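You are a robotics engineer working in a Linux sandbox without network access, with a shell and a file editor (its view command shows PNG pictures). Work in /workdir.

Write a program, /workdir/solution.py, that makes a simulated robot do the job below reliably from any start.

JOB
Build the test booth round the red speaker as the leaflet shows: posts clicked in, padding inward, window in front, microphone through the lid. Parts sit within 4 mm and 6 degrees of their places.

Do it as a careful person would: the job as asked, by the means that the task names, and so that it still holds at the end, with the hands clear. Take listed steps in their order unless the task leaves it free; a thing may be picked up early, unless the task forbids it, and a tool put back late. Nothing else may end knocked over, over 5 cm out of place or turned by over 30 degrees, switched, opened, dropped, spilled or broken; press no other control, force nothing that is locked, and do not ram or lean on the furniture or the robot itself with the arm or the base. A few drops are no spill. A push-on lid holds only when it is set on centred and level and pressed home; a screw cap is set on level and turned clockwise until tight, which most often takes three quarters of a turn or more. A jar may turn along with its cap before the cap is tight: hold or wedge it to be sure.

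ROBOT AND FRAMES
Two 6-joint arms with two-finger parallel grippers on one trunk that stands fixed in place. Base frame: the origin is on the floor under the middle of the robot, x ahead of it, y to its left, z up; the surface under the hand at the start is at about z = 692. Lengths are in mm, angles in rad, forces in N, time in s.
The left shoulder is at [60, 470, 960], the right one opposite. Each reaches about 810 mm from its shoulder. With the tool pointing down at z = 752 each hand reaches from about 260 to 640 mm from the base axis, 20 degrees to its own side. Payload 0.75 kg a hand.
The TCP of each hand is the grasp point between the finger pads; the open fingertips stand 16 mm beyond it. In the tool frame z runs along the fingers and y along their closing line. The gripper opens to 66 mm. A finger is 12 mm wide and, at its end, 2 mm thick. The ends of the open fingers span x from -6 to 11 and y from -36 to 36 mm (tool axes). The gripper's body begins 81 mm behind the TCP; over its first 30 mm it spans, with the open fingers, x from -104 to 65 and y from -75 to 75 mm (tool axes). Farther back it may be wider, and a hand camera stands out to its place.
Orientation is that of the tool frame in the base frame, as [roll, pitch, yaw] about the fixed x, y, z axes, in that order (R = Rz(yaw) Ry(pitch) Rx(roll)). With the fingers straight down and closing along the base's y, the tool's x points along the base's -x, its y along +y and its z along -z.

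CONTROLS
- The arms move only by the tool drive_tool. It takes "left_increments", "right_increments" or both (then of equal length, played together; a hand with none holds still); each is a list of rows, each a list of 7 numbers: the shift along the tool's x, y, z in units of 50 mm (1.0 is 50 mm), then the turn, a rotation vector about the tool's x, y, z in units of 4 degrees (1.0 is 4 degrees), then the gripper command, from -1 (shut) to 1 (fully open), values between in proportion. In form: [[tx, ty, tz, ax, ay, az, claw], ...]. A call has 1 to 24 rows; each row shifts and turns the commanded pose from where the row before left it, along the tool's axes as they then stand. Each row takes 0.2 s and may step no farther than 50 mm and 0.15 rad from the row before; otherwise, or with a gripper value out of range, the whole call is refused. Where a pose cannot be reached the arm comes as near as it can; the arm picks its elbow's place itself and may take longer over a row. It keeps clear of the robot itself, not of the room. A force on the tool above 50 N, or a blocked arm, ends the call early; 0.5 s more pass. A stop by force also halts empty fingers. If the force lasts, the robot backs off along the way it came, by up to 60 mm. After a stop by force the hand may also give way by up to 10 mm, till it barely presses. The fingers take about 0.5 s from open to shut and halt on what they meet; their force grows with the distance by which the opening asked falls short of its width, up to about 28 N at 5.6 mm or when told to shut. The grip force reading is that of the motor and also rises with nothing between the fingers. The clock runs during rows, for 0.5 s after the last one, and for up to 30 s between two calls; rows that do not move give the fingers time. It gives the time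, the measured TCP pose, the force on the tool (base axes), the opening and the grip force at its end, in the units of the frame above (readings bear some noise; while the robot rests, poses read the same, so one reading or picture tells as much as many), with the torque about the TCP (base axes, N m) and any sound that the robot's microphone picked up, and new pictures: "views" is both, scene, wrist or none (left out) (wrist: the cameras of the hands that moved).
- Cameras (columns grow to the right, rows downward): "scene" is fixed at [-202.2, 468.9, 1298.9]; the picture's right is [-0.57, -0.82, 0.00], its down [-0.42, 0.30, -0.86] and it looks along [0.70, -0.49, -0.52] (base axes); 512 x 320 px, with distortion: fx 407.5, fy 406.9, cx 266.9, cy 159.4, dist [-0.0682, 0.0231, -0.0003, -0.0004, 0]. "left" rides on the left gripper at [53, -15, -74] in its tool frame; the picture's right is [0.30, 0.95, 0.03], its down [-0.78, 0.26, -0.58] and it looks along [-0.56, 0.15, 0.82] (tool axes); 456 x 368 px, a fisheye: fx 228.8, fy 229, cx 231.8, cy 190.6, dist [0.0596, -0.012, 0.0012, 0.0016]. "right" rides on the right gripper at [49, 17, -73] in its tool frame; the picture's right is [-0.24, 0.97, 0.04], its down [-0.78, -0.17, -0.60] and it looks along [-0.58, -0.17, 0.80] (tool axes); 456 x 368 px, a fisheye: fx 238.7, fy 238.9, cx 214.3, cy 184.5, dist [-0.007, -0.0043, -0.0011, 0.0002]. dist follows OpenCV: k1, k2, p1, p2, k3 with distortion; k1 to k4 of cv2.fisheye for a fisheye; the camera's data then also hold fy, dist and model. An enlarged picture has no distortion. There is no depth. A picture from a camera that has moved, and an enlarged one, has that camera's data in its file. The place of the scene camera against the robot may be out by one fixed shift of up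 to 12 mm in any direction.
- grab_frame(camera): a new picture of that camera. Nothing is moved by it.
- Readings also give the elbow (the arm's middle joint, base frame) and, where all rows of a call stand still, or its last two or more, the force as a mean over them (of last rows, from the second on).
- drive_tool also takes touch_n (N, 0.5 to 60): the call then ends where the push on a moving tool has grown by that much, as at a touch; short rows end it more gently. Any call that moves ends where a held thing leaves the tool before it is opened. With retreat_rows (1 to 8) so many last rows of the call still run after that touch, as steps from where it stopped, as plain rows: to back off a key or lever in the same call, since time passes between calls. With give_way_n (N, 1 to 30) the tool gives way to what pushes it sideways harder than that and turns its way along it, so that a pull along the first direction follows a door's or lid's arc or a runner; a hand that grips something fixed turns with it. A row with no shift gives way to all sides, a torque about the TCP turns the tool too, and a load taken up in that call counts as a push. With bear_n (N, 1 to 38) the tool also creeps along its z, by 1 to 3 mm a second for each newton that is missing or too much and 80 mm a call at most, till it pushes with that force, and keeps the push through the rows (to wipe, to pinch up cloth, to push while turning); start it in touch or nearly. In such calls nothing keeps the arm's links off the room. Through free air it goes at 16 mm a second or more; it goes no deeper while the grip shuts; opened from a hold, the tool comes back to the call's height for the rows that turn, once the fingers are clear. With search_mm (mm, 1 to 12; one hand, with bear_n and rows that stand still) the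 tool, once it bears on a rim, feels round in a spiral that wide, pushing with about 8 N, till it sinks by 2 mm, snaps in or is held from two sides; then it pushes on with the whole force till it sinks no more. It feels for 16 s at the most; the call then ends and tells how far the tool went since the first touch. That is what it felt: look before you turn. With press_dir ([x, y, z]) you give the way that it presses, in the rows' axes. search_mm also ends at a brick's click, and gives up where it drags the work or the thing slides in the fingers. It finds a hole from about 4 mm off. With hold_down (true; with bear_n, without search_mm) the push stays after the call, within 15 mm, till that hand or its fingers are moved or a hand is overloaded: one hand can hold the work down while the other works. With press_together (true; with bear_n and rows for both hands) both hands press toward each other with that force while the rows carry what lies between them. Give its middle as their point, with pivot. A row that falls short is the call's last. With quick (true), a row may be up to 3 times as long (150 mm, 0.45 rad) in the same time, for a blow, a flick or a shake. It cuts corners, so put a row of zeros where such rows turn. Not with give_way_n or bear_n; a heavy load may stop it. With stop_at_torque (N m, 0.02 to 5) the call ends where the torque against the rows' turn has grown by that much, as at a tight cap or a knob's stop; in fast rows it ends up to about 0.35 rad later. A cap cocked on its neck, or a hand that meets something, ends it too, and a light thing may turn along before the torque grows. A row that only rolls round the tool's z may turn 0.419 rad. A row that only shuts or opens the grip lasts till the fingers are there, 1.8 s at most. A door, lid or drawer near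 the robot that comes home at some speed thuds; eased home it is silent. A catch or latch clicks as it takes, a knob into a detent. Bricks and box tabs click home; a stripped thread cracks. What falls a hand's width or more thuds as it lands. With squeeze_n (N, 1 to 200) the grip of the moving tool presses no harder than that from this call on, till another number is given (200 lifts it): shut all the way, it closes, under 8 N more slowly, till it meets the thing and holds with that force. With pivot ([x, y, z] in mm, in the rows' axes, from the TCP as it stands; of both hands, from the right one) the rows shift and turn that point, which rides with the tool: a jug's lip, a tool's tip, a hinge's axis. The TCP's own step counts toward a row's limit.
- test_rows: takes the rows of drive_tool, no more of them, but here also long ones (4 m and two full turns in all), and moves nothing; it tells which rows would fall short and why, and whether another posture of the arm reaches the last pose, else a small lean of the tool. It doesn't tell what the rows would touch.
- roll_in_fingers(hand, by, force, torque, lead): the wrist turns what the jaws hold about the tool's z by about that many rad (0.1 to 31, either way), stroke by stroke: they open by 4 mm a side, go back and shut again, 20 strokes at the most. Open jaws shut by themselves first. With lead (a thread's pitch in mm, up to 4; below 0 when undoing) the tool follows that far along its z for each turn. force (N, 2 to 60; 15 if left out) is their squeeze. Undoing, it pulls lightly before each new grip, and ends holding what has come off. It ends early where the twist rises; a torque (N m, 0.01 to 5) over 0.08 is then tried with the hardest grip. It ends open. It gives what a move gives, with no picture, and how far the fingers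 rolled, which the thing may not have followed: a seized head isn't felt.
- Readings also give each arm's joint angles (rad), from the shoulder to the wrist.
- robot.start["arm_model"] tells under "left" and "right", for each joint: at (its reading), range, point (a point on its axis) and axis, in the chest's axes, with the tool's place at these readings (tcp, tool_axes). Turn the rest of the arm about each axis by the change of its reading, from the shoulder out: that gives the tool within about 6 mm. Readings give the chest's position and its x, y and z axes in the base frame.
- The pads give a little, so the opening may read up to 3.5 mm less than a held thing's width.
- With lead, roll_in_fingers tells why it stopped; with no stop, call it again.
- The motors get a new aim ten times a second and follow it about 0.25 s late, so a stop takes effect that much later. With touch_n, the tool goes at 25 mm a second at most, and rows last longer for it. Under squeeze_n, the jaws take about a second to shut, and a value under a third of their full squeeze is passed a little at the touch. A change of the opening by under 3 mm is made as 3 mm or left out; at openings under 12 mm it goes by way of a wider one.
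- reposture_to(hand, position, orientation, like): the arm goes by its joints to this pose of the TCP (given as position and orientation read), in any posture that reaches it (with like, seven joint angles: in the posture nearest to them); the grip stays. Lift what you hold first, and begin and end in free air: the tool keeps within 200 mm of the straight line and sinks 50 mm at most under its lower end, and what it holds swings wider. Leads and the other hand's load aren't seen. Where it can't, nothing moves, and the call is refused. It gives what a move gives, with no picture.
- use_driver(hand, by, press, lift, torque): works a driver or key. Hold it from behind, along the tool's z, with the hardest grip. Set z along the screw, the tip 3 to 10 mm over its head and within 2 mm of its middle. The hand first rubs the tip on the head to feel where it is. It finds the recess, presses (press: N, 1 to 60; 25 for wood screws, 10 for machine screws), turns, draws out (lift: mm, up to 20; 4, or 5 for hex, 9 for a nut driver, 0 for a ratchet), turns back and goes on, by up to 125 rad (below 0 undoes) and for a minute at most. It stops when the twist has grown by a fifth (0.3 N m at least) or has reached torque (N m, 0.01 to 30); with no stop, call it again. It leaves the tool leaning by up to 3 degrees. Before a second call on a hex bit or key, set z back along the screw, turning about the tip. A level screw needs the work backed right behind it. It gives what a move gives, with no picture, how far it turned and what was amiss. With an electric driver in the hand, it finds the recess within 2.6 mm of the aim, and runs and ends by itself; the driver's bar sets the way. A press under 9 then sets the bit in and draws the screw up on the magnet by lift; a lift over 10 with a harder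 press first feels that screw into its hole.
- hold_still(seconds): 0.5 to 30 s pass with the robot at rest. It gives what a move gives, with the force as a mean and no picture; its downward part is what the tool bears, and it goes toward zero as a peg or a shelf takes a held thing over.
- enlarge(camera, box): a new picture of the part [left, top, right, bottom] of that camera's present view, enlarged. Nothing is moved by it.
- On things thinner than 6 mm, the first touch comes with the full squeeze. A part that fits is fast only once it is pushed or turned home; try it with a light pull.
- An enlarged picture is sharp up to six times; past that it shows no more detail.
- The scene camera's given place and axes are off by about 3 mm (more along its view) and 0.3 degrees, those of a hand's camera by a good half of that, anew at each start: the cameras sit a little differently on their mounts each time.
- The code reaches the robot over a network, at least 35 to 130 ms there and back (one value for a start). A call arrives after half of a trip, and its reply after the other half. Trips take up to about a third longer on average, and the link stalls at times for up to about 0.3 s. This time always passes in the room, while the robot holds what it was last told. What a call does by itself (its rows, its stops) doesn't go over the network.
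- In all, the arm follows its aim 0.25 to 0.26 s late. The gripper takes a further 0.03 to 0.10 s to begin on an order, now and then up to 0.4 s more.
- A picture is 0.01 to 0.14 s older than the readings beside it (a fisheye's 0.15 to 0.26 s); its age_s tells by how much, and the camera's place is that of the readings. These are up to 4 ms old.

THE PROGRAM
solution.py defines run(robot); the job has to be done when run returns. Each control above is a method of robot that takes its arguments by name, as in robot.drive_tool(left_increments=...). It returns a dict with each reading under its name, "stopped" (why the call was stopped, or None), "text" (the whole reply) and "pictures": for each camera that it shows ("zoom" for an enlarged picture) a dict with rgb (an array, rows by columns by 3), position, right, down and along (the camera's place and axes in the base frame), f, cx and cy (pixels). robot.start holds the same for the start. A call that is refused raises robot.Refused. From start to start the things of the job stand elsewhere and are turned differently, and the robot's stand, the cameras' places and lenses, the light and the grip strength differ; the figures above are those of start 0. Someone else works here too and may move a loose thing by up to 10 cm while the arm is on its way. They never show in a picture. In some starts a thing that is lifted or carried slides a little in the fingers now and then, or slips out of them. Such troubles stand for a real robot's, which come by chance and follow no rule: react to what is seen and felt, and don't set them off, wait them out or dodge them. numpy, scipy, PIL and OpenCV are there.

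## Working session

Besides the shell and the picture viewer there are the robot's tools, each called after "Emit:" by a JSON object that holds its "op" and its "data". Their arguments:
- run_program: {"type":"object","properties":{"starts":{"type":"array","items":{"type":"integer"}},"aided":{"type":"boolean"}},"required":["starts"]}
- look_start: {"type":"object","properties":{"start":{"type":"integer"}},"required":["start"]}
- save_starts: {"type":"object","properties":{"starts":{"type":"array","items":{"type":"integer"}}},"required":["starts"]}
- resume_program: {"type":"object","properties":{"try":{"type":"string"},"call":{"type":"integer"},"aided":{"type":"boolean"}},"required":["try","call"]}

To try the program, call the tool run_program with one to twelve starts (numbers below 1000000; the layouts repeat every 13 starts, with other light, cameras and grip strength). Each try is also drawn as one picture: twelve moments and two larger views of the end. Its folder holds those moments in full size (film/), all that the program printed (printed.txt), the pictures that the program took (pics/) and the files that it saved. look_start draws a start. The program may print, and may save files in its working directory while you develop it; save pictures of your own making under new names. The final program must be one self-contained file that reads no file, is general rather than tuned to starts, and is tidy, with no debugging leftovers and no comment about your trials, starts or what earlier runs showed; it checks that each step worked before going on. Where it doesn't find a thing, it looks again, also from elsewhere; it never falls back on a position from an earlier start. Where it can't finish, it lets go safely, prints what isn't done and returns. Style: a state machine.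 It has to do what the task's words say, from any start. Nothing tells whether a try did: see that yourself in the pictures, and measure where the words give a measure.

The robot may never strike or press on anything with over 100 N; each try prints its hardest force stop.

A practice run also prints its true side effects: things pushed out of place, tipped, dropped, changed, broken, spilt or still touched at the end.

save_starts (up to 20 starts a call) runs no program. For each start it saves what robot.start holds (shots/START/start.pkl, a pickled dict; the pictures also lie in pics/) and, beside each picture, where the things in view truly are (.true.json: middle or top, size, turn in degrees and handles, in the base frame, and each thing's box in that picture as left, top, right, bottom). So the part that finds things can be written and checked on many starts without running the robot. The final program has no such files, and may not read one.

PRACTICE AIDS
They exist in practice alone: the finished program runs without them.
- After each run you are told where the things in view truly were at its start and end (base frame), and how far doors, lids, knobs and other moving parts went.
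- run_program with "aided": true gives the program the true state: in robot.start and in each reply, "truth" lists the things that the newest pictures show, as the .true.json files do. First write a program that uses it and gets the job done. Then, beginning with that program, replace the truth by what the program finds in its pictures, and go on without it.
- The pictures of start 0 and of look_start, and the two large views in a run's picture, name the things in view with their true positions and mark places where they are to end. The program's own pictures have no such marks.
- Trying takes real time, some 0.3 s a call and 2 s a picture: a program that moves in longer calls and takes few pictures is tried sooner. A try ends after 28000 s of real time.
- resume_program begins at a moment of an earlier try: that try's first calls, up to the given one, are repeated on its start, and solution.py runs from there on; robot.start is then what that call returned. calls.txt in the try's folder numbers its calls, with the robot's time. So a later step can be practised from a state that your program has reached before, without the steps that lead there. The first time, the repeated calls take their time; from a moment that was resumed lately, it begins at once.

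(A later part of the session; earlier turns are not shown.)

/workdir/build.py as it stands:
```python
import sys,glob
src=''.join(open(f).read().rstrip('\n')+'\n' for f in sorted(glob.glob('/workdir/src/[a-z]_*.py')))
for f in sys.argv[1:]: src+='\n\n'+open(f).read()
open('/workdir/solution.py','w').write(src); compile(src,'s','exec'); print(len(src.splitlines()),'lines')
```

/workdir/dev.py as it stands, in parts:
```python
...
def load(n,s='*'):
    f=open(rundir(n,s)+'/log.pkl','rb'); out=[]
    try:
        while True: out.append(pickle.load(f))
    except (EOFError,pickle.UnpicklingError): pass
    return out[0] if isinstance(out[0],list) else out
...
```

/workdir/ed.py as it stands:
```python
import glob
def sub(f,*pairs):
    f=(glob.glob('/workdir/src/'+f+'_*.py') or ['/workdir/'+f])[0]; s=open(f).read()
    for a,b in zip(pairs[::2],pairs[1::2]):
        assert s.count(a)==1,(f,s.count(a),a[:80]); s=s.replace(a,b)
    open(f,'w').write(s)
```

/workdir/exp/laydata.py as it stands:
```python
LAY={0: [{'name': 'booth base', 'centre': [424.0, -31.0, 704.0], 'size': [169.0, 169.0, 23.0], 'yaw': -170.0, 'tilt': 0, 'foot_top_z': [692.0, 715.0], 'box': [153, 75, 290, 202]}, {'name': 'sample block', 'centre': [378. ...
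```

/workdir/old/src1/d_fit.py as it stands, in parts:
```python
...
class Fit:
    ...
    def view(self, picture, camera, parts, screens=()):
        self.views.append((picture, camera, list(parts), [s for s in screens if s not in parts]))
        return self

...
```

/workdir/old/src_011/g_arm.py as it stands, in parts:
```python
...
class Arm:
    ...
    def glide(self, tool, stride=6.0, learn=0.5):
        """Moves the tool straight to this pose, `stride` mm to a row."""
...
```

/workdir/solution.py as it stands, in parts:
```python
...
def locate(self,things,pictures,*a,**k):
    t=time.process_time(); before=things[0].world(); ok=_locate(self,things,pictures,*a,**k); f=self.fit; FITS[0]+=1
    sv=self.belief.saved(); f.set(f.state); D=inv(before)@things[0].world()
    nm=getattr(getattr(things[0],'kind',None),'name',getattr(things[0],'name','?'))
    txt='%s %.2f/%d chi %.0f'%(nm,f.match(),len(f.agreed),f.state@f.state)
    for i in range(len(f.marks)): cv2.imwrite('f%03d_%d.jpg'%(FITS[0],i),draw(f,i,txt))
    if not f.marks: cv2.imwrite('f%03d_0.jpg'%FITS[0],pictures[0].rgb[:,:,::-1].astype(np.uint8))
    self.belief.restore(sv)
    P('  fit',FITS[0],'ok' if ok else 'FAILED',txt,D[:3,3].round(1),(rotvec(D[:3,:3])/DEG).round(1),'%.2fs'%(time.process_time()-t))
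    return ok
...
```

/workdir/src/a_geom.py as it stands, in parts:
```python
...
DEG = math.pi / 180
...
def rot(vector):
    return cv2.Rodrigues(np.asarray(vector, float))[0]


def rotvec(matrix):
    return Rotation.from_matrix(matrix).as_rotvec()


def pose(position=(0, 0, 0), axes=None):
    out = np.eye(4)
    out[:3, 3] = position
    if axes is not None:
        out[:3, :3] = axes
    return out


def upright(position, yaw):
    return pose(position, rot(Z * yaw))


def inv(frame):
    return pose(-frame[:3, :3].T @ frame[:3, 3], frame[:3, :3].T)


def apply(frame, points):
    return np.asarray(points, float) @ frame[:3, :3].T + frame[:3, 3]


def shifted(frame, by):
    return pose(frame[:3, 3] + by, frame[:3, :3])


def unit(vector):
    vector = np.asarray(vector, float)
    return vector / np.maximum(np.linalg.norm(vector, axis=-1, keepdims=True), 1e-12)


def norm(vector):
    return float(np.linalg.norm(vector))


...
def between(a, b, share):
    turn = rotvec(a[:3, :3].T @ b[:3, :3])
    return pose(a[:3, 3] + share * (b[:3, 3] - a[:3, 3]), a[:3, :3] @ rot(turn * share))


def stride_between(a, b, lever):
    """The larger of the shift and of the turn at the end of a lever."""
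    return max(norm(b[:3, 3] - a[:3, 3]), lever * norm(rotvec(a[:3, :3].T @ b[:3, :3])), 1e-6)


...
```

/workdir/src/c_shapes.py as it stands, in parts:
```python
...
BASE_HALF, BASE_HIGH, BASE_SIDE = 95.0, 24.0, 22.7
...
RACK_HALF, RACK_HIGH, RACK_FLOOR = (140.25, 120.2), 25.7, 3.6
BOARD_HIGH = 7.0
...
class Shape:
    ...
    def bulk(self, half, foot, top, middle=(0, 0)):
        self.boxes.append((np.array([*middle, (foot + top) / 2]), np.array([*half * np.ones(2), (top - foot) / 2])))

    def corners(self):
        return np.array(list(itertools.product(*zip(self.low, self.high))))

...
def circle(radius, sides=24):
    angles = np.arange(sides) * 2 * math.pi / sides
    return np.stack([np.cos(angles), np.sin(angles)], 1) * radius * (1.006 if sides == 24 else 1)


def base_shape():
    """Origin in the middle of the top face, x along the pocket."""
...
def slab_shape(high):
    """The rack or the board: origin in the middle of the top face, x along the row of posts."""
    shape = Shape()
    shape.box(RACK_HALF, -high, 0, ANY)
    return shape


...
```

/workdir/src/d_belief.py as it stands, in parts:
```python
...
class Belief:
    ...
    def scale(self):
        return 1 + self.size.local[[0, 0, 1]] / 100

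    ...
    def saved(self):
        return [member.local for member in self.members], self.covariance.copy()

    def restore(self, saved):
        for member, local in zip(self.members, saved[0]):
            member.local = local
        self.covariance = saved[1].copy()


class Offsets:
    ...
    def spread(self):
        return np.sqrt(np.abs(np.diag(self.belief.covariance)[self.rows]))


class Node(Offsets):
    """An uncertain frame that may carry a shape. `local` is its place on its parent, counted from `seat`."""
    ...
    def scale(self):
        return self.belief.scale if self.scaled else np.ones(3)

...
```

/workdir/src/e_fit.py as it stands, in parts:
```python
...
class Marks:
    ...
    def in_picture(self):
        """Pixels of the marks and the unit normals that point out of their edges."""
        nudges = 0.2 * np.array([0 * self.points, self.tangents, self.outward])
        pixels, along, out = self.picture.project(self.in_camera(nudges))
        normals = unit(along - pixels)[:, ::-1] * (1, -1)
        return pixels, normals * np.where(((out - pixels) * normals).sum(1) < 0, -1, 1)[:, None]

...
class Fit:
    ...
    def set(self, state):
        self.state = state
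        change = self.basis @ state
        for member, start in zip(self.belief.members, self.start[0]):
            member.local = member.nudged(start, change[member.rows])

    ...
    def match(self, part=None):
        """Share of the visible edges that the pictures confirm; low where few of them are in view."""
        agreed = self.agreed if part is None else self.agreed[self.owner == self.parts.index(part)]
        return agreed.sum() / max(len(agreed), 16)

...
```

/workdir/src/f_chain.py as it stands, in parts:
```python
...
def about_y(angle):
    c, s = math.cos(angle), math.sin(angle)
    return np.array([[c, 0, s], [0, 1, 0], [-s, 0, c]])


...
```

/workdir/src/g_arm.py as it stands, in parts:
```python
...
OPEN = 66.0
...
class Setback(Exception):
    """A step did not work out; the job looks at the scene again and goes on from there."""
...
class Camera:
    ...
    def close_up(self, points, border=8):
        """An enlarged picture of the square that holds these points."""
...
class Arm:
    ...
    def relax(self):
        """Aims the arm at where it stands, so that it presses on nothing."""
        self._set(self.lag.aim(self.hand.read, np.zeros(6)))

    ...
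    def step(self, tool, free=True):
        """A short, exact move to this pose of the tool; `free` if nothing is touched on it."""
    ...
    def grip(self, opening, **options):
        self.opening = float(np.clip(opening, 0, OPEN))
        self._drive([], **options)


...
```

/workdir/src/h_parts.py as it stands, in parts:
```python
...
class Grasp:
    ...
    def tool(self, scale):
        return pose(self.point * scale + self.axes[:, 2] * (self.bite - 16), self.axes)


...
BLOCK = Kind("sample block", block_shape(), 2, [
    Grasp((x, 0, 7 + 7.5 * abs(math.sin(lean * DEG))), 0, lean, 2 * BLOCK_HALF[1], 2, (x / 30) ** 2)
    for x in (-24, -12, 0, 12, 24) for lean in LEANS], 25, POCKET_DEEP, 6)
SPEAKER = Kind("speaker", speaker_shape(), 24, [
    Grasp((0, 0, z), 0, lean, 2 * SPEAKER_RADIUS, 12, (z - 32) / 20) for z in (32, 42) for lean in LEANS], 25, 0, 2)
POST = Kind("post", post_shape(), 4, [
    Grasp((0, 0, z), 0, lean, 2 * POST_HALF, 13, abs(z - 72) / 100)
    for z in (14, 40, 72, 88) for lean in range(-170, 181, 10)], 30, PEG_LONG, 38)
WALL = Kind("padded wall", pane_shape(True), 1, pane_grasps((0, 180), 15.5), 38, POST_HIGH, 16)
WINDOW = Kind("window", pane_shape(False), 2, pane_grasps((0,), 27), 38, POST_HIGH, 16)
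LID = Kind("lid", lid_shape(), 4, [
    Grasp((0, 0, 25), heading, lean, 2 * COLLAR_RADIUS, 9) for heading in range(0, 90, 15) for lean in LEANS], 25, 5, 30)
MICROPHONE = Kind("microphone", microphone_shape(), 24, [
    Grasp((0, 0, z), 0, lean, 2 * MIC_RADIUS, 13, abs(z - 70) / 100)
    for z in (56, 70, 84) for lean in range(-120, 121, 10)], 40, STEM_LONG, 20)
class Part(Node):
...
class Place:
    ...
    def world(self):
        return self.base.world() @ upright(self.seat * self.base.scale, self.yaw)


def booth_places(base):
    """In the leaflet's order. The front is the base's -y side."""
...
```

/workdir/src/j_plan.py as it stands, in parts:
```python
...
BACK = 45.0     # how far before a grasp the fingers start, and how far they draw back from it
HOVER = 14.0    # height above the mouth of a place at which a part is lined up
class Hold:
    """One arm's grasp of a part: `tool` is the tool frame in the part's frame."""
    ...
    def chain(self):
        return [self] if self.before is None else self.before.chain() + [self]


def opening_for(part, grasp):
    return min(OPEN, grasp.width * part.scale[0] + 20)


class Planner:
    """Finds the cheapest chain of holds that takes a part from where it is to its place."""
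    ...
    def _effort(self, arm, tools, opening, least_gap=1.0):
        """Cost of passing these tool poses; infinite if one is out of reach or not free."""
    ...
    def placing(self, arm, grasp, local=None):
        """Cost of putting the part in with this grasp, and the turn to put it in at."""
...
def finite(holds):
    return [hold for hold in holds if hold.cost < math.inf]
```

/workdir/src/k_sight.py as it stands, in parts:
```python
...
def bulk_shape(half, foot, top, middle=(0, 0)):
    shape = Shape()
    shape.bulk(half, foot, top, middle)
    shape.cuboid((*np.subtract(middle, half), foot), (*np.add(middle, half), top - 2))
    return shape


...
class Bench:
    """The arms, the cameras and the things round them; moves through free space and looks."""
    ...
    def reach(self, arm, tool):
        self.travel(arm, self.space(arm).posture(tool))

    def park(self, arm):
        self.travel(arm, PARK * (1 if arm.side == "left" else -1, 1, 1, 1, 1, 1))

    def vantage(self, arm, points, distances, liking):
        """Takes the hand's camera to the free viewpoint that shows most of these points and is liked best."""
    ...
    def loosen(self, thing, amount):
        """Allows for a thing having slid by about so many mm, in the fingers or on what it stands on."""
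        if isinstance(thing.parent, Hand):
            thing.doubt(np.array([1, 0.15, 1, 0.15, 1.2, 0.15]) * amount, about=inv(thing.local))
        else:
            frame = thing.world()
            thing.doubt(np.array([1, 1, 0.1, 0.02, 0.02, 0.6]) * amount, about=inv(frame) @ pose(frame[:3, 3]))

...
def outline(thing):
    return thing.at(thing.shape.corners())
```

```bash
cd /workdir && python3 - <<'E'
import glob,json,os
for k in sorted(map(int,os.listdir('shots')),key=lambda k:(k%13,k)):
    if k%13 not in(1,5,7,10,12): continue
    T={}
    for f in glob.glob(f'shots/{k}/pics/*.true.json'):
        j=json.load(open(f)); j=j if isinstance(j,list) else j.get('things',j)
        for t in j: T[t['name'],tuple(t['centre'])]=t
    T=list(T.values())
    g=lambda n:sorted([(*map(int,t['centre']),int(t['yaw'])) for t in T if t['name']==n])[-1:]
    print(k%13,k,*[n.split()[-1][:4]+str(g(n)).replace(' ','')[1:-1] for n in('booth base','wall rack','padded wall','corner post','sample block','booth lid','measuring microphone')],[t['size'][0] for t in T if t['name']=='booth base'])
E
```

```text
1 1 base(413,-289,722,-42) rack(459,-22,722,-100) wall(549,9,760,-100) post(536,-105,776,80) bloc(222,-485,724,82) lid(341,-538,734,88) micr(221,-559,762,124) [175.0]
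1 14 base(413,-289,722,-42) rack(459,-22,722,-100) wall(549,9,760,-100) post(536,-105,776,80) bloc(222,-485,724,82) lid(341,-538,734,88) micr(221,-559,762,124) [175.0]
1 27 base(413,-289,722,-42) rack(459,-22,722,-100) wall(549,9,760,-100) post(536,-105,776,80) bloc(222,-485,724,82) lid(341,-538,734,88) micr(221,-559,762,124) [175.0]
1 40 base(413,-289,722,-42) rack(459,-22,722,-100) wall(549,9,760,-100) post(536,-105,776,80) bloc(222,-485,724,82) lid(341,-538,734,88) micr(221,-559,762,124) [175.0]
1 53 base(413,-289,722,-42) rack(459,-22,722,-100) wall(549,9,760,-100) post(536,-105,776,80) bloc(222,-485,724,82) lid(341,-538,734,88) micr(221,-559,762,124) [175.0]
1 66 base(413,-289,722,-42) rack(459,-22,722,-100) wall(549,9,760,-100) post(536,-105,776,80) bloc(222,-485,724,82) lid(341,-538,734,88) micr(221,-559,762,124) [175.0]
5 5 base(523,-84,789,-177) rack(540,174,790,-99) wall(630,206,831,-99) post(618,91,849,173) bloc(393,-340,792,-100) lid(509,-366,802,88) micr(346,-428,833,-127) [175.0]
5 18 base(523,-84,789,-177) rack(540,174,790,-99) wall(630,206,831,-99) post(618,91,849,173) bloc(393,-340,792,-100) lid(509,-366,802,88) micr(346,-428,833,-127) [175.0]
5 31 base(523,-84,789,-177) rack(540,174,790,-99) wall(630,206,831,-99) post(618,91,849,173) bloc(393,-339,792,-100) lid(510,-366,802,88) micr(347,-428,833,-127) [175.0]
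5 44 base(523,-84,789,-177) rack(540,174,790,-99) wall(630,206,831,-99) post(618,91,849,173) bloc(393,-340,792,-100) lid(509,-366,802,88) micr(346,-428,833,-127) [175.0]
5 57 base(523,-84,789,-177) rack(540,174,790,-99) wall(630,206,831,-99) post(618,91,849,173) bloc(393,-340,792,-100) lid(509,-366,802,88) micr(346,-428,833,-127) [175.0]
5 70 base(523,-84,789,-177) rack(540,174,790,-99) wall(630,206,831,-99) post(618,91,849,173) bloc(393,-340,792,-100) lid(509,-366,802,88) micr(346,-428,833,-127) [175.0]
7 7 base(561,-121,801,-162) rack(483,125,802,-76) wall(559,196,844,-76) post(596,76,862,104) bloc(448,-473,804,-114) lid(597,-509,814,-102) micr(441,-545,846,-54) [191.0]
7 20 base(561,-121,801,-162) rack(483,125,802,-76) wall(559,196,844,-76) post(596,76,862,104) bloc(448,-472,804,-114) lid(597,-509,814,-102) micr(441,-544,846,-54) [191.0]
7 33 base(561,-121,801,-162) rack(483,125,802,-76) wall(559,196,844,-76) post(596,76,862,104) bloc(448,-473,804,-114) lid(597,-509,814,-102) micr(441,-545,846,-54) [191.0]
7 46 base(561,-121,801,-162) rack(483,125,802,-76) wall(559,196,844,-76) post(596,76,862,104) bloc(448,-473,804,-114) lid(597,-509,814,-102) micr(441,-545,846,-54) [191.0]
10 10 base(473,-73,797,162) rack(533,210,798,-85) wall(620,269,843,-85) post(639,143,862,-84) bloc(332,-332,800,108) lid(501,-351,811,174) micr(337,-414,845,-97) [194.0]
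10 23 base(473,-73,797,162) rack(533,210,798,-85) wall(620,269,843,-85) post(639,143,862,-84) bloc(332,-332,800,108) lid(501,-351,811,174) micr(337,-414,845,-97) [194.0]
10 36 base(473,-73,797,162) rack(532,210,798,-85) wall(620,270,843,-85) post(639,143,862,-84) bloc(332,-331,800,108) lid(501,-351,811,174) micr(337,-414,845,-97) [194.0]
10 49 base(473,-73,797,162) rack(532,210,798,-85) wall(620,270,843,-85) post(639,143,862,-84) bloc(332,-331,800,108) lid(501,-351,811,174) micr(337,-414,845,-97) [194.0]
12 12 base(523,-202,785,88) rack(497,87,786,-92) wall(589,135,826,-92) post(593,9,843,84) bloc(373,-534,788,-83) lid(516,-529,798,177) micr(358,-624,828,103) [190.0]
12 25 base(523,-202,785,88) rack(497,87,786,-92) wall(589,135,826,-92) post(593,10,843,84) bloc(373,-534,788,-83) lid(516,-529,798,177) micr(359,-624,828,103) [190.0]
12 38 base(523,-202,785,88) rack(497,87,786,-92) wall(589,135,826,-92) post(593,9,843,84) bloc(373,-534,788,-83) lid(516,-529,798,177) micr(358,-624,828,103) [190.0]
```

```bash
cd /workdir
python3 - <<'E'
from ed import sub
sub('a','from scipy.sparse','from scipy.optimize import linear_sum_assignment\nfrom scipy.sparse')
sub('g','''    def press(self''','''    def glide(self, tool, stride=15.0, free=True):
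        """Steps straight to this pose of the tool."""
        start = self.hand.world()
        count = math.ceil(stride_between(start, tool, 150) / stride)
        for k in range(count):
            self.step(between(start, tool, (k + 1) / count), free)

    def press(self''','''        self.load, self.sounds = None, ""
''','''        self.load = self.grasp = None
        self.sounds = ""
''')
sub('k','''    shape = bulk_shape((320, 630), left[2] - 400, left[2] - 124, (left[0] - 195, 0))''',
'''    shape = bulk_shape((320, left[1] + 140), left[2] - 182, left[2] - 124, (left[0] - 197, 0))''',
'''        shape.bulk(95, shoulder[2] - 130, shoulder[2] - 40, shoulder[:2])''','''        shape.bulk(85, shoulder[2] - 130, shoulder[2] - 40, shoulder[:2])''',
'''not any(fit.match() > 0.8 for fit in fits):''','''not any(fit.match(things[0]) > 0.8 for fit in fits):''',
'''            if self.fit.match() > need:''','''            if self.fit.match(things[0]) > need:''')
sub('e','''        return self.match() - 0.002''','''        return (self.match() + self.match(self.parts[0])) / 2 - 0.002''')
sub('j','''def opening_for(part, grasp):
    return min(OPEN, grasp.width * part.scale[0] + 20)''','''def opening_for(part, grasp):
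    return np.clip(grasp.width * part.scale[0] + 20, 36, OPEN)''',
'''        cost, hold = min(done, key=lambda option: option[0], default=(math.inf, None))
        return (cost, hold) if cost < math.inf else None
''','''        self.cost, last = min(done, key=lambda option: option[0], default=(math.inf, None))
        self.holds = last.chain() if self.cost < math.inf else []
        return self
''','''        """The last hold of the best chain, with its whole cost, or None."""
''','''        """Sets `holds` to the best chain, beginning with the present hold if there is one, and `cost` to its cost."""
        held = next((Hold(arm, arm.grasp, inv(self.part.local), 0) for arm in self.arms if arm.load is self.part), None)
''','def plan(self, held=None)','def plan(self)',
'''        self.spaces = {arm''','''        self.holds, self.cost = [], math.inf
        self.spaces = {arm''',
'''        local = grasp.tool(self.part.scale) if local is None else local
''','''        local, least_gap = (grasp.tool(self.part.scale), 0) if local is None else (local, -3)
''','self._effort(arm, tools, opening, -1.0)','self._effort(arm, tools, opening, least_gap)')
E
cat > src/m_hands.py <<'E'


# ---------------------------------------------------------------- handling the parts

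# Where a part that does not go in is tried next, in mm from the middle of its place.
NUDGES = [(0, 0)] * 3 + [*circle(0.7, 5), (0, 0), *circle(1.4, 8)]


class Fitter:
    """Takes parts, passes them from hand to hand and puts them in."""

    def __init__(self, bench):
        self.bench = bench

    def _find(self, part, arms, doubts, need=0.5):
        """Fits a part, and what stands with it, to new pictures from these hands."""
        pictures = [arm.camera.close_up(outline(part), 14) for arm in arms]
        return self.bench.locate([part] + self.bench.company(part), pictures, doubts, need)

    def grasp(self, part, hold):
        """Closes the fingers on the part; gives its pose in the hand."""
        arm, bench = hold.arm, self.bench

        def goal(back=0.0):
            return part.world() @ hold.tool @ pose(-Z * back)

        arm.grip(opening_for(part, hold.grasp))
        bench.reach(arm, goal(BACK))
        if not self._find(part, [arm], (1, 4)):
            raise Setback(f"the {part.kind.name} is not where it was", part)
        arm.glide(goal(BACK - 8))
        arm.glide(goal(hold.grasp.bite + 16))
        if not self._find(part, [arm], (0.3, 2), 0.4):
            raise Setback(f"the {part.kind.name} is not before the fingers", part)
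        arm.glide(goal(), 9)
        for _ in range(2):
            if stride_between(arm.hand.world(), goal(), 60) > 1.4:
                arm.step(goal())
        if stride_between(arm.hand.world(), goal(), 60) > 5:
            raise Setback(f"the fingers do not get round the {part.kind.name}", part)
        aside = (inv(arm.hand.world()) @ goal())[:3, 3] * (1, 0, 1)
        arm.grip(0)
        if not hold.grasp.fits(arm.width, part.scale):
            raise Setback(f"the fingers missed the {part.kind.name}", part)
        return pose(aside) @ inv(hold.tool)

    def let_go(self, arm, opening):
        arm.load = None
        arm.relax()
        arm.grip(opening)
        arm.glide(arm.hand.world() @ pose(-Z * BACK))

    def take(self, part, hold):
        """Takes the part from where it stands, or from the other hand."""
        arm, stand = hold.arm, part.parent
        part.put(arm.hand, self.grasp(part, hold), (1, 0.4, 1, 0.5, 1.5, 0.5), about=hold.tool)
        arm.load, arm.grasp = part, hold.grasp
        if arm.other.load is part:
            self.let_go(arm.other, opening_for(part, hold.grasp))
        else:
            arm.glide(shifted(arm.hand.world(), Z * (part.kind.rise + 8)), 12, free=False)
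            self.bench.loosen(stand, 1)
        if not hold.grasp.fits(arm.width, part.scale):
            raise Setback(f"the {part.kind.name} slipped", part)
        self._find(part, [arm], (0.3, 2, 6))

    def _check(self, part, place):
        """Finds the booth and the held part anew with both hands' cameras."""
        bench = self.bench
        points = np.concatenate([outline(place.base), outline(part)])
        pictures = [arm.camera.close_up(points) for arm in bench.arms]
        if not bench.locate([place.base] + bench.company(place.base), pictures, (0.4, 3)):
            raise Setback("the base is not where it was", place.base)
        if not bench.locate([part], pictures, (0.3, 2, 6), 0.5):
            raise Setback(f"the {part.kind.name} does not show in the hand")

    def put_in(self, arm, place, turn):
        """Lines the held part up over its place, feels it in, slides it down and presses it home."""
        part, bench = arm.load, self.bench
        travel = part.kind.travel * part.scale[2]
        feet = part.shape.corners()[::2] * (1, 1, 0) * part.scale

        def goal(height, nudge=(0, 0)):
            return place.world() @ pose((*nudge, height)) @ turn @ inv(part.local)

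        def heights():
            return apply(inv(place.world()) @ part.world(), feet)[:, 2]

        bench.reach(arm, goal(travel + HOVER))
        self._watch(arm.other, apply(place.world() @ turn, feet + Z * (travel + 3)), place.base)
        self._check(part, place)
        for nudge in NUDGES:
            for above in (11, 7.5, 4):
                arm.glide(goal(travel + above, nudge))
            for below in (4, 7):
                arm.step(goal(travel - below, nudge), free=False)
                P('   peck',nudge,below,offs(part,place,turn),travel,arm.force)
                if heights().max() < max(travel - 3, 1):
                    break
            self._check(part, place)
            P('   seen',offs(part,place,turn),heights())
            if heights().max() < max(travel - 2.2, 1.5):
                break
            arm.step(goal(travel + HOVER), free=False)
        else:
            raise Setback(f"the {part.kind.name} does not go in")
        for _ in range(12):
            if heights().mean() < 3:
                break
            arm.step(goal(max(heights().mean() - 16, -1), nudge), free=False)
            P('   down',offs(part,place,turn),arm.force)
        arm.sounds = ""
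        for force in np.arange(6, part.kind.press + 1, 8):
            arm.press(goal(-1, nudge), (force - 5, force - 2.5, force))
            P('   press',force,offs(part,place,turn),arm.force,arm.sounds)
            if arm.sounds:
                break
        arm.relax()
        self._check(part, place)
        P('   home',offs(part,place,turn),heights())

    def _watch(self, arm, mouth, base):
        """Brings this hand's camera to where it sees the mouth of a place across the other camera's view."""
        middle = mouth.mean(0)
        theirs = unit(arm.other.camera.node.at() - middle)

        def liking(_, eye):
            sight = unit(eye - middle)
            return norm(np.cross(sight, theirs)) - 2 * abs(sight[2] - 0.55) - norm(eye - middle) / 500

        self.bench.vantage(arm, np.concatenate([mouth, outline(base)[1::2]]), (220, 400), liking)
E
python3 - <<'E'
import sys; sys.path.insert(0,'/workdir')
from ed import sub
sub('g','''    """A step did not work out; the job looks at the scene again and goes on from there."""
''','''    """A step did not work out. `lost` is a thing that has to be looked for before the job goes on."""

    def __init__(self, reason, lost=None):
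        super().__init__(reason)
        self.lost = lost
''')
sub('h','''

class Kind:''','''
    def fits(self, opening, scale):
        """Whether the fingers, shut to this opening, have the part between them."""
        return opening > 1.2 and -4.5 < opening - self.width * scale[0] < 3


class Kind:''')
sub('k','''    def travel(self''','''    def company(self, thing):
        """The other things that move with this one: the stand that it is or sits in, and what else sits there."""
        stand = thing if thing.parent is self.table else thing.parent
        return [other for other in self.things if other is not thing and stand in (other, other.parent)]

    def travel(self''','''        else:
            frame = thing.world()
''','''        elif thing is not self.table:
            frame = thing.world()
''')
E
cat > exp/lib2.py <<'E'
def true_scale(T):
    g=lambda n:[t for t in T if t['name']==n][0]['size']
    s=(g('booth base')[0]+g('wall rack')[0]+g('wall rack')[1]+g('clear window')[0]+g('sample block')[0])/(190+240+280+120+90)
    h=(g('corner post')[2]+g('clear window')[2]+g('measuring microphone')[2]+g('red speaker')[2])/(115+100+96+48)
    return np.array([s,s,h])
def draw(fit,k=0,text=None):
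    m=fit.marks[k]; a=sum(len(x.rows) for x in fit.marks[:k]); ok=fit.agreed[a:a+len(m.rows)]
    im=np.ascontiguousarray(m.picture.rgb[:,:,::-1].astype(np.uint8))
    for p,o in zip(m.in_picture()[0],ok):
        cv2.circle(im,tuple(np.round(p*16).astype(int)),13,(0,255,255) if o else (255,0,255),-1,cv2.LINE_AA,4)
    if text: cv2.putText(im,text,(3,im.shape[0]-8),0,0.45,(0,0,0),3); cv2.putText(im,text,(3,im.shape[0]-8),0,0.45,(255,255,255),1)
    return im
FITS=[0]
_locate=Bench.locate
def nameof(t): return getattr(getattr(t,'kind',None),'name',getattr(t,'name','?'))
def locate(self,things,pictures,*a,**k):
    t=time.process_time(); before=things[0].world(); ok=_locate(self,things,pictures,*a,**k); f=self.fit; FITS[0]+=1
    sv=self.belief.saved(); f.set(f.state); D=inv(before)@things[0].world()
    txt='%s %.2f/%d all %.2f chi %.0f'%(nameof(things[0]),f.match(things[0]),(f.owner==0).sum(),f.match(),f.state@f.state)
    for i in range(len(f.marks)): cv2.imwrite('f%03d_%d.jpg'%(FITS[0],i),draw(f,i,txt))
    if not f.marks: cv2.imwrite('f%03d_0.jpg'%FITS[0],pictures[0].rgb[:,:,::-1].astype(np.uint8))
    self.belief.restore(sv)
    P('  fit',FITS[0],'ok' if ok else 'FAILED',txt,D[:3,3].round(1),(rotvec(D[:3,:3])/DEG).round(1),'call',self.arms[0].robot.n)
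    return ok
Bench.locate=locate
DBG=open('dbg.txt','w')
def P(*a): print(*a,file=DBG,flush=True)
def offs(part,pl,turn):
    D=inv(pl.world())@part.world()@inv(turn); return np.r_[D[:3,3],rotvec(D[:3,:3])/DEG].round(1)
def seed(b,T,rng):
    sc=true_scale(T); B=b.belief; parts=[]
    tb=things(T,'booth base')[0]; z0=tb['foot_top_z'][0]
    b.table.put(None,pose((0,0,z0)),(0,0,3,0,0,0))
    for t in sorted(T,key=lambda t:t['name']!='wall rack'):
        n=t['name']; c=np.array(t['centre']); y=t['yaw']*DEG
        at=lambda yy=0: upright([c[0],c[1],0],y+yy); sp=(2,2,.5,.1,.1,1.5)
        if n=='booth base': o=b.base=Node(B,base_shape(),b.table,at(),(3,3,0,0,0,1),(0,0,BASE_HIGH)); o.name='base'
        elif n=='wall rack': o=b.rack=Node(B,slab_shape(RACK_HIGH),b.table,at(np.pi/2),(3,3,0,0,0,1),(0,0,RACK_HIGH)); o.name='rack'
        elif n=='lid board': o=b.board=Node(B,slab_shape(BOARD_HIGH),b.table,at(np.pi/2),(3,3,0,0,0,1),(0,0,BOARD_HIGH))
        elif n=='test booth leaflet': o=Node(B,bulk_shape((4,230),0,305),b.table,at(np.pi/2)@pose((-100*sc[0],0,0),about_y(30*DEG)))
        else:
            K,z={'sample block':(BLOCK,7),'red speaker':(SPEAKER,7),'booth lid':(LID,7),'measuring microphone':(MICROPHONE,7),'corner post':(POST,26),'clear window':(WINDOW,3.6),'padded wall':(WALL,3.6)}[n]
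            loc=at() if K is not WALL else at(np.pi)@pose([0,-6*sc[0]-1.7,0],rot(-X*t['tilt']*DEG))
            if K in(POST,WALL,WINDOW): o=Part(B,K,b.rack,inv(b.rack.local)@loc,sp if K is POST else (2,2,.5,.7,.1,1.5),(0,0,z-RACK_HIGH))
            else: o=Part(B,K,b.table,loc,sp,(0,0,z))
            parts.append(o)
        b.things.append(o)
    return parts
def layout_of(robot):
    return [t for t in LAY.values() if all(any(np.abs(np.subtract(w['centre'],u['centre'])[:2]).max()<3 for w in things(t,u['name'])) for u in robot.start['truth'] if things(t,u['name']))][0]
def describe(p): return '%.1f '%p.cost+' '.join('%s%d@%s'%(h.arm.side[0].upper(),round(np.arctan2(-h.grasp.axes[2,0],-h.grasp.axes[2,2])/DEG),h.grasp.point[[0,2]].round()) for h in p.holds)
E
cat > exp/e8.py <<'E'
def calibrate(b,arm,n=8):
    seen=[]
    for k in range(n):
        b.vantage(arm,outline(b.base)[1::2],(230,420),lambda q,e:min([norm((q-s)*(2,1.5,1.5,1,1,.7)) for s in seen],default=-abs(q[5])))
        seen.append(arm.hand.joints)
        b.locate([b.base],[arm.camera.close_up(outline(b.base),40 if k<2 else 12)])
    P(arm.side,arm.hand.offsets.local,arm.hand.offsets.spread(),arm.camera.node.spread(),b.belief.size.local[:2],b.belief.size.spread()[:2])
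    b.park(arm)
def main(robot):
    T=layout_of(robot)
    b=Bench(robot); parts=seed(b,T,None); P(true_scale(T)*100-100); F=Fitter(b)
    for a in b.arms: a.relax()
    for a in b.arms: b.park(a)
    for a in b.arms: calibrate(b,a)
    PL=booth_places(b.base)
    while PL:
        pls=[p for p in PL if p.kind is PL[0].kind]; ps=[p for p in parts if p.kind is PL[0].kind and p.place is None]
        plans=[[Planner(b.arms,b.things,p,pl).plan() for pl in pls] for p in ps]
        good=finite(plans[i][j] for i,j in zip(*linear_sum_assignment([[min(p.cost,30) for p in row] for row in plans])))
        if not good: P('== NONE',PL[0].kind.name); print('none',PL.pop(0).kind.name); continue
        plan=max(good,key=lambda p:p.cost-p.holds[-1].cost-p.holds[0].cost); part,pl=plan.part,plan.place; PL.remove(pl)
        P('==',pl.kind.name,pl.seat,'call',robot.n,describe(plan),b.belief.size.local[:2])
        F.take(part,plan.holds[0])
        while True:
            plan=Planner(b.arms,b.things,part,pl).plan(); P(' then',describe(plan))
            if len(plan.holds)<2: break
            h=plan.holds[1]; b.reach(h.arm.other,h.meeting@inv(part.local)); F.take(part,h); b.park(h.arm.other)
        h=plan.holds[0]; turn=plan.placing(h.arm,h.grasp,h.tool)[1]
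        if part.kind is LID:
            b.reach(h.arm,shifted(pl.world()@turn@inv(part.local),Z*90)); o=h.arm.other
            b.vantage(o,outline(part),(250,400),lambda q,e:-e[2]/10); cv2.imwrite('lid.png',o.camera.close_up(outline(part)).rgb[:,:,::-1])
        F.put_in(h.arm,pl,turn)
        part.put(b.base,upright([0,0,0],pl.yaw)@turn,(.6,.6,1,.5,.5,1.5),pl.seat); part.place=pl; pl.part=part
        F.let_go(h.arm,h.grasp.width*part.scale[0]+9)
        F._find(part,b.arms,(0.3,2)); P(' final',offs(part,pl,turn))
        b.park(h.arm.other); b.park(h.arm)
E
cat > exp/lib1.py <<'E'
import pickle, time, traceback
np.set_printoptions(precision=2,suppress=True,linewidth=170)
class Log:
    def __init__(s,robot):
        s.r=robot; s.start=robot.start; s.Refused=robot.Refused; s.f=open('log.pkl','wb'); s.truth={}; s.put(('start',{},s.pack(robot.start))); s.n=0
    def put(s,x): pickle.dump(x,s.f); s.f.flush()
    def pack(s,r):
        r=dict(r); r['pictures']={c:dict(p,rgb=cv2.imencode('.png',p['rgb'])[1]) for c,p in r.get('pictures',{}).items()}
        if 'truth' in r: s.last_truth=r['truth']
        return r
    def __getattr__(s,n):
        f=getattr(s.r,n)
        def g(**k):
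            try: r=f(**k)
            except s.Refused as e: s.note('refused',(n,k,str(e))); P('REFUSED',n,s.n,str(e)[:200]); raise
            s.n+=1; s.put((n,k,s.pack(r)))
            if r.get('heard') or r.get('stopped'): P('  call',s.n,'heard',r.get('heard'),'stopped',r.get('stopped'))
            return r
        return g
    def note(s,name,v): s.put(('note',name,v))
def things(T,name): return [t for t in T if t['name']==name]
def run(robot):
    try: main(Log(robot))
    except Exception as e: P(traceback.format_exc()); print('EXC',repr(e))
E
python3 build.py exp/lib1.py exp/lib2.py exp/laydata.py exp/e8.py; df -h /workdir | tail -1
```

```text
1719 lines
/dev/vda        252G  2.3G   79G   3% /
```

Emit:
{"op": "run_program", "data": {"starts": [0,9,4], "aided": true}}

```text
start 0: the program ran to its end; ended at 473 s after 321 calls; force stops 0; side effects: the hand isn't clear of booth base; picture: runs/017_start0/film.png
truly, at the start (base frame, mm): booth base middle [424.0, -31.0, 704.0], turned -170.0 degrees; sample block middle [378.0, -322.0, 706.0], turned 102.0 degrees; red speaker middle [362.0, -248.0, 722.0], turned 171.0 degrees; clear window middle [304.0, 230.0, 743.0], turned 102.0 degrees; padded wall middle [355.0, 241.0, 743.0], turned -78.0 degrees; padded wall middle [412.0, 253.0, 743.0], turned -78.0 degrees; padded wall middle [470.0, 266.0, 743.0], turned -78.0 degrees; booth lid middle [495.0, -302.0, 716.0], turned -159.0 degrees; measuring microphone middle [383.0, -389.0, 745.0], turned 94.0 degrees; corner post middle [327.0, 121.0, 759.0], turned 109.0 degrees; corner post middle [385.0, 133.0, 759.0], turned 102.0 degrees; corner post middle [443.0, 146.0, 759.0], turned -169.0 degrees; corner post middle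 [500.0, 158.0, 759.0], turned 102.0 degrees; wall rack middle [400.0, 205.0, 705.0], turned -78.0 degrees; lid board middle [462.0, -308.0, 709.0], turned -78.0 degrees
truly, at the end (base frame, mm): booth base middle [419.0, -34.0, 704.0], turned -173.0 degrees; sample block middle [419.0, -34.0, 718.0], turned -173.0 degrees; red speaker middle [424.0, -32.0, 747.0], turned -95.0 degrees; clear window middle [304.0, 230.0, 743.0], turned 102.0 degrees; padded wall middle [355.0, 241.0, 743.0], turned -78.0 degrees; padded wall middle [412.0, 253.0, 743.0], turned -78.0 degrees; padded wall middle [470.0, 266.0, 743.0], turned -78.0 degrees; booth lid middle [495.0, -302.0, 716.0], turned -159.0 degrees; measuring microphone middle [383.0, -389.0, 745.0], turned 94.0 degrees; corner post middle [485.0, -85.0, 758.0], turned -174.0 degrees; corner post middle [354.0, 17.0, 757.0], turned -83.0 degrees; corner post middle [470.0, 32.0, 757.0], turned -83.0 degrees; corner post middle [365.0, -55.0, 724.0], turned 8.0 degrees; wall rack middle [400.0, 205.0, 705.0], turned -78.0 degrees; lid board middle [462.0, -308.0, 709.0], turned -78.0 degrees; test booth leaflet middle [691.0, -40.0, 813.0], turned -79.0 degrees
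EXC Setback('the right arm was stopped: stopped in row 4 (right hand): the held thing left the tool; the commanded pose is now the measured one')

start 9: the program ran to its end; ended at 255 s after 207 calls; force stops 0; side effects: booth block is still touched; picture: runs/017_start9/film.png
truly, at the start (base frame, mm): booth base middle [428.0, -227.0, 730.0], turned 170.0 degrees; sample block middle [385.0, -501.0, 733.0], turned -97.0 degrees; red speaker middle [392.0, -418.0, 748.0], turned -160.0 degrees; clear window middle [272.0, 34.0, 769.0], turned 105.0 degrees; padded wall middle [324.0, 48.0, 768.0], turned -75.0 degrees; padded wall middle [383.0, 64.0, 768.0], turned -75.0 degrees; padded wall middle [443.0, 80.0, 768.0], turned -75.0 degrees; booth lid middle [510.0, -537.0, 742.0], turned -22.0 degrees; measuring microphone middle [345.0, -594.0, 770.0], turned 153.0 degrees; corner post middle [302.0, -78.0, 784.0], turned 105.0 degrees; corner post middle [361.0, -62.0, 784.0], turned 105.0 degrees; corner post middle [421.0, -46.0, 784.0], turned -163.0 degrees; corner post middle [480.0, -30.0, 784.0], turned 21.0 degrees; wall rack middle [374.0, 13.0, 731.0], turned -75.0 degrees; test booth leaflet middle [674.0, -184.0, 840.0], turned -82.0 degrees; lid board middle [471.0, -520.0, 735.0], turned -99.0 degrees
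truly, at the end (base frame, mm): booth base middle [428.0, -227.0, 730.0], turned 170.0 degrees; sample block middle [429.0, -227.0, 761.0], turned 170.0 degrees; red speaker middle [392.0, -418.0, 748.0], turned -160.0 degrees; clear window middle [272.0, 34.0, 769.0], turned 105.0 degrees; padded wall middle [324.0, 48.0, 768.0], turned -75.0 degrees; padded wall middle [383.0, 64.0, 768.0], turned -75.0 degrees; padded wall middle [443.0, 80.0, 768.0], turned -75.0 degrees; booth lid middle [510.0, -537.0, 742.0], turned -22.0 degrees; measuring microphone middle [345.0, -594.0, 770.0], turned 153.0 degrees; corner post middle [302.0, -78.0, 784.0], turned 105.0 degrees; corner post middle [361.0, -62.0, 784.0], turned 105.0 degrees; corner post middle [421.0, -46.0, 784.0], turned -163.0 degrees; corner post middle [480.0, -30.0, 784.0], turned 21.0 degrees; test booth leaflet middle [674.0, -184.0, 840.0], turned -82.0 degrees; wall rack middle [374.0, 13.0, 731.0], turned -75.0 degrees; lid board middle [471.0, -520.0, 735.0], turned -99.0 degrees
EXC Setback('the sample block does not go in')

start 4: the program ran to its end; ended at 897 s after 644 calls; force stops 0; side effects: none; picture: runs/017_start4/film.png
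truly, at the start (base frame, mm): booth base middle [421.0, -214.0, 755.0], turned -7.0 degrees; sample block middle [393.0, -476.0, 758.0], turned -115.0 degrees; red speaker middle [405.0, -379.0, 775.0], turned 132.0 degrees; clear window middle [339.0, 115.0, 797.0], turned 97.0 degrees; padded wall middle [398.0, 122.0, 797.0], turned -83.0 degrees; padded wall middle [465.0, 131.0, 797.0], turned -83.0 degrees; padded wall middle [532.0, 139.0, 797.0], turned -83.0 degrees; booth lid middle [561.0, -496.0, 768.0], turned 141.0 degrees; measuring microphone middle [409.0, -559.0, 799.0], turned 33.0 degrees; corner post middle [355.0, -12.0, 814.0], turned 104.0 degrees; corner post middle [422.0, -4.0, 814.0], turned 97.0 degrees; corner post middle [489.0, 5.0, 814.0], turned 97.0 degrees; corner post middle [556.0, 13.0, 814.0], turned -85.0 degrees; wall rack middle [447.0, 77.0, 756.0], turned -83.0 degrees; lid board middle [496.0, -481.0, 760.0], turned -98.0 degrees; test booth leaflet middle [775.0, -117.0, 872.0], turned -81.0 degrees
truly, at the end (base frame, mm): booth base middle [421.0, -214.0, 755.0], turned -7.0 degrees; sample block middle [421.0, -214.0, 770.0], turned -7.0 degrees; red speaker middle [422.0, -214.0, 802.0], turned 8.0 degrees; clear window middle [413.0, -282.0, 818.0], turned 173.0 degrees; padded wall middle [481.0, -223.0, 818.0], turned -97.0 degrees; padded wall middle [360.0, -208.0, 818.0], turned 83.0 degrees; padded wall middle [428.0, -154.0, 818.0], turned -7.0 degrees; booth lid middle [421.0, -214.0, 882.0], turned 173.0 degrees; measuring microphone middle [420.0, -214.0, 901.0], turned -82.0 degrees; corner post middle [345.0, -273.0, 812.0], turned 173.0 degrees; corner post middle [479.0, -290.0, 812.0],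 turned 83.0 degrees; corner post middle [496.0, -156.0, 812.0], turned 83.0 degrees; corner post middle [362.0, -139.0, 812.0], turned -97.0 degrees; lid board middle [494.0, -481.0, 760.0], turned -99.0 degrees
[ WARN:0@510.172] global loadsave.cpp:1063 imwrite_ Unsupported depth image for selected encoder is fallbacked to CV_8U.
```

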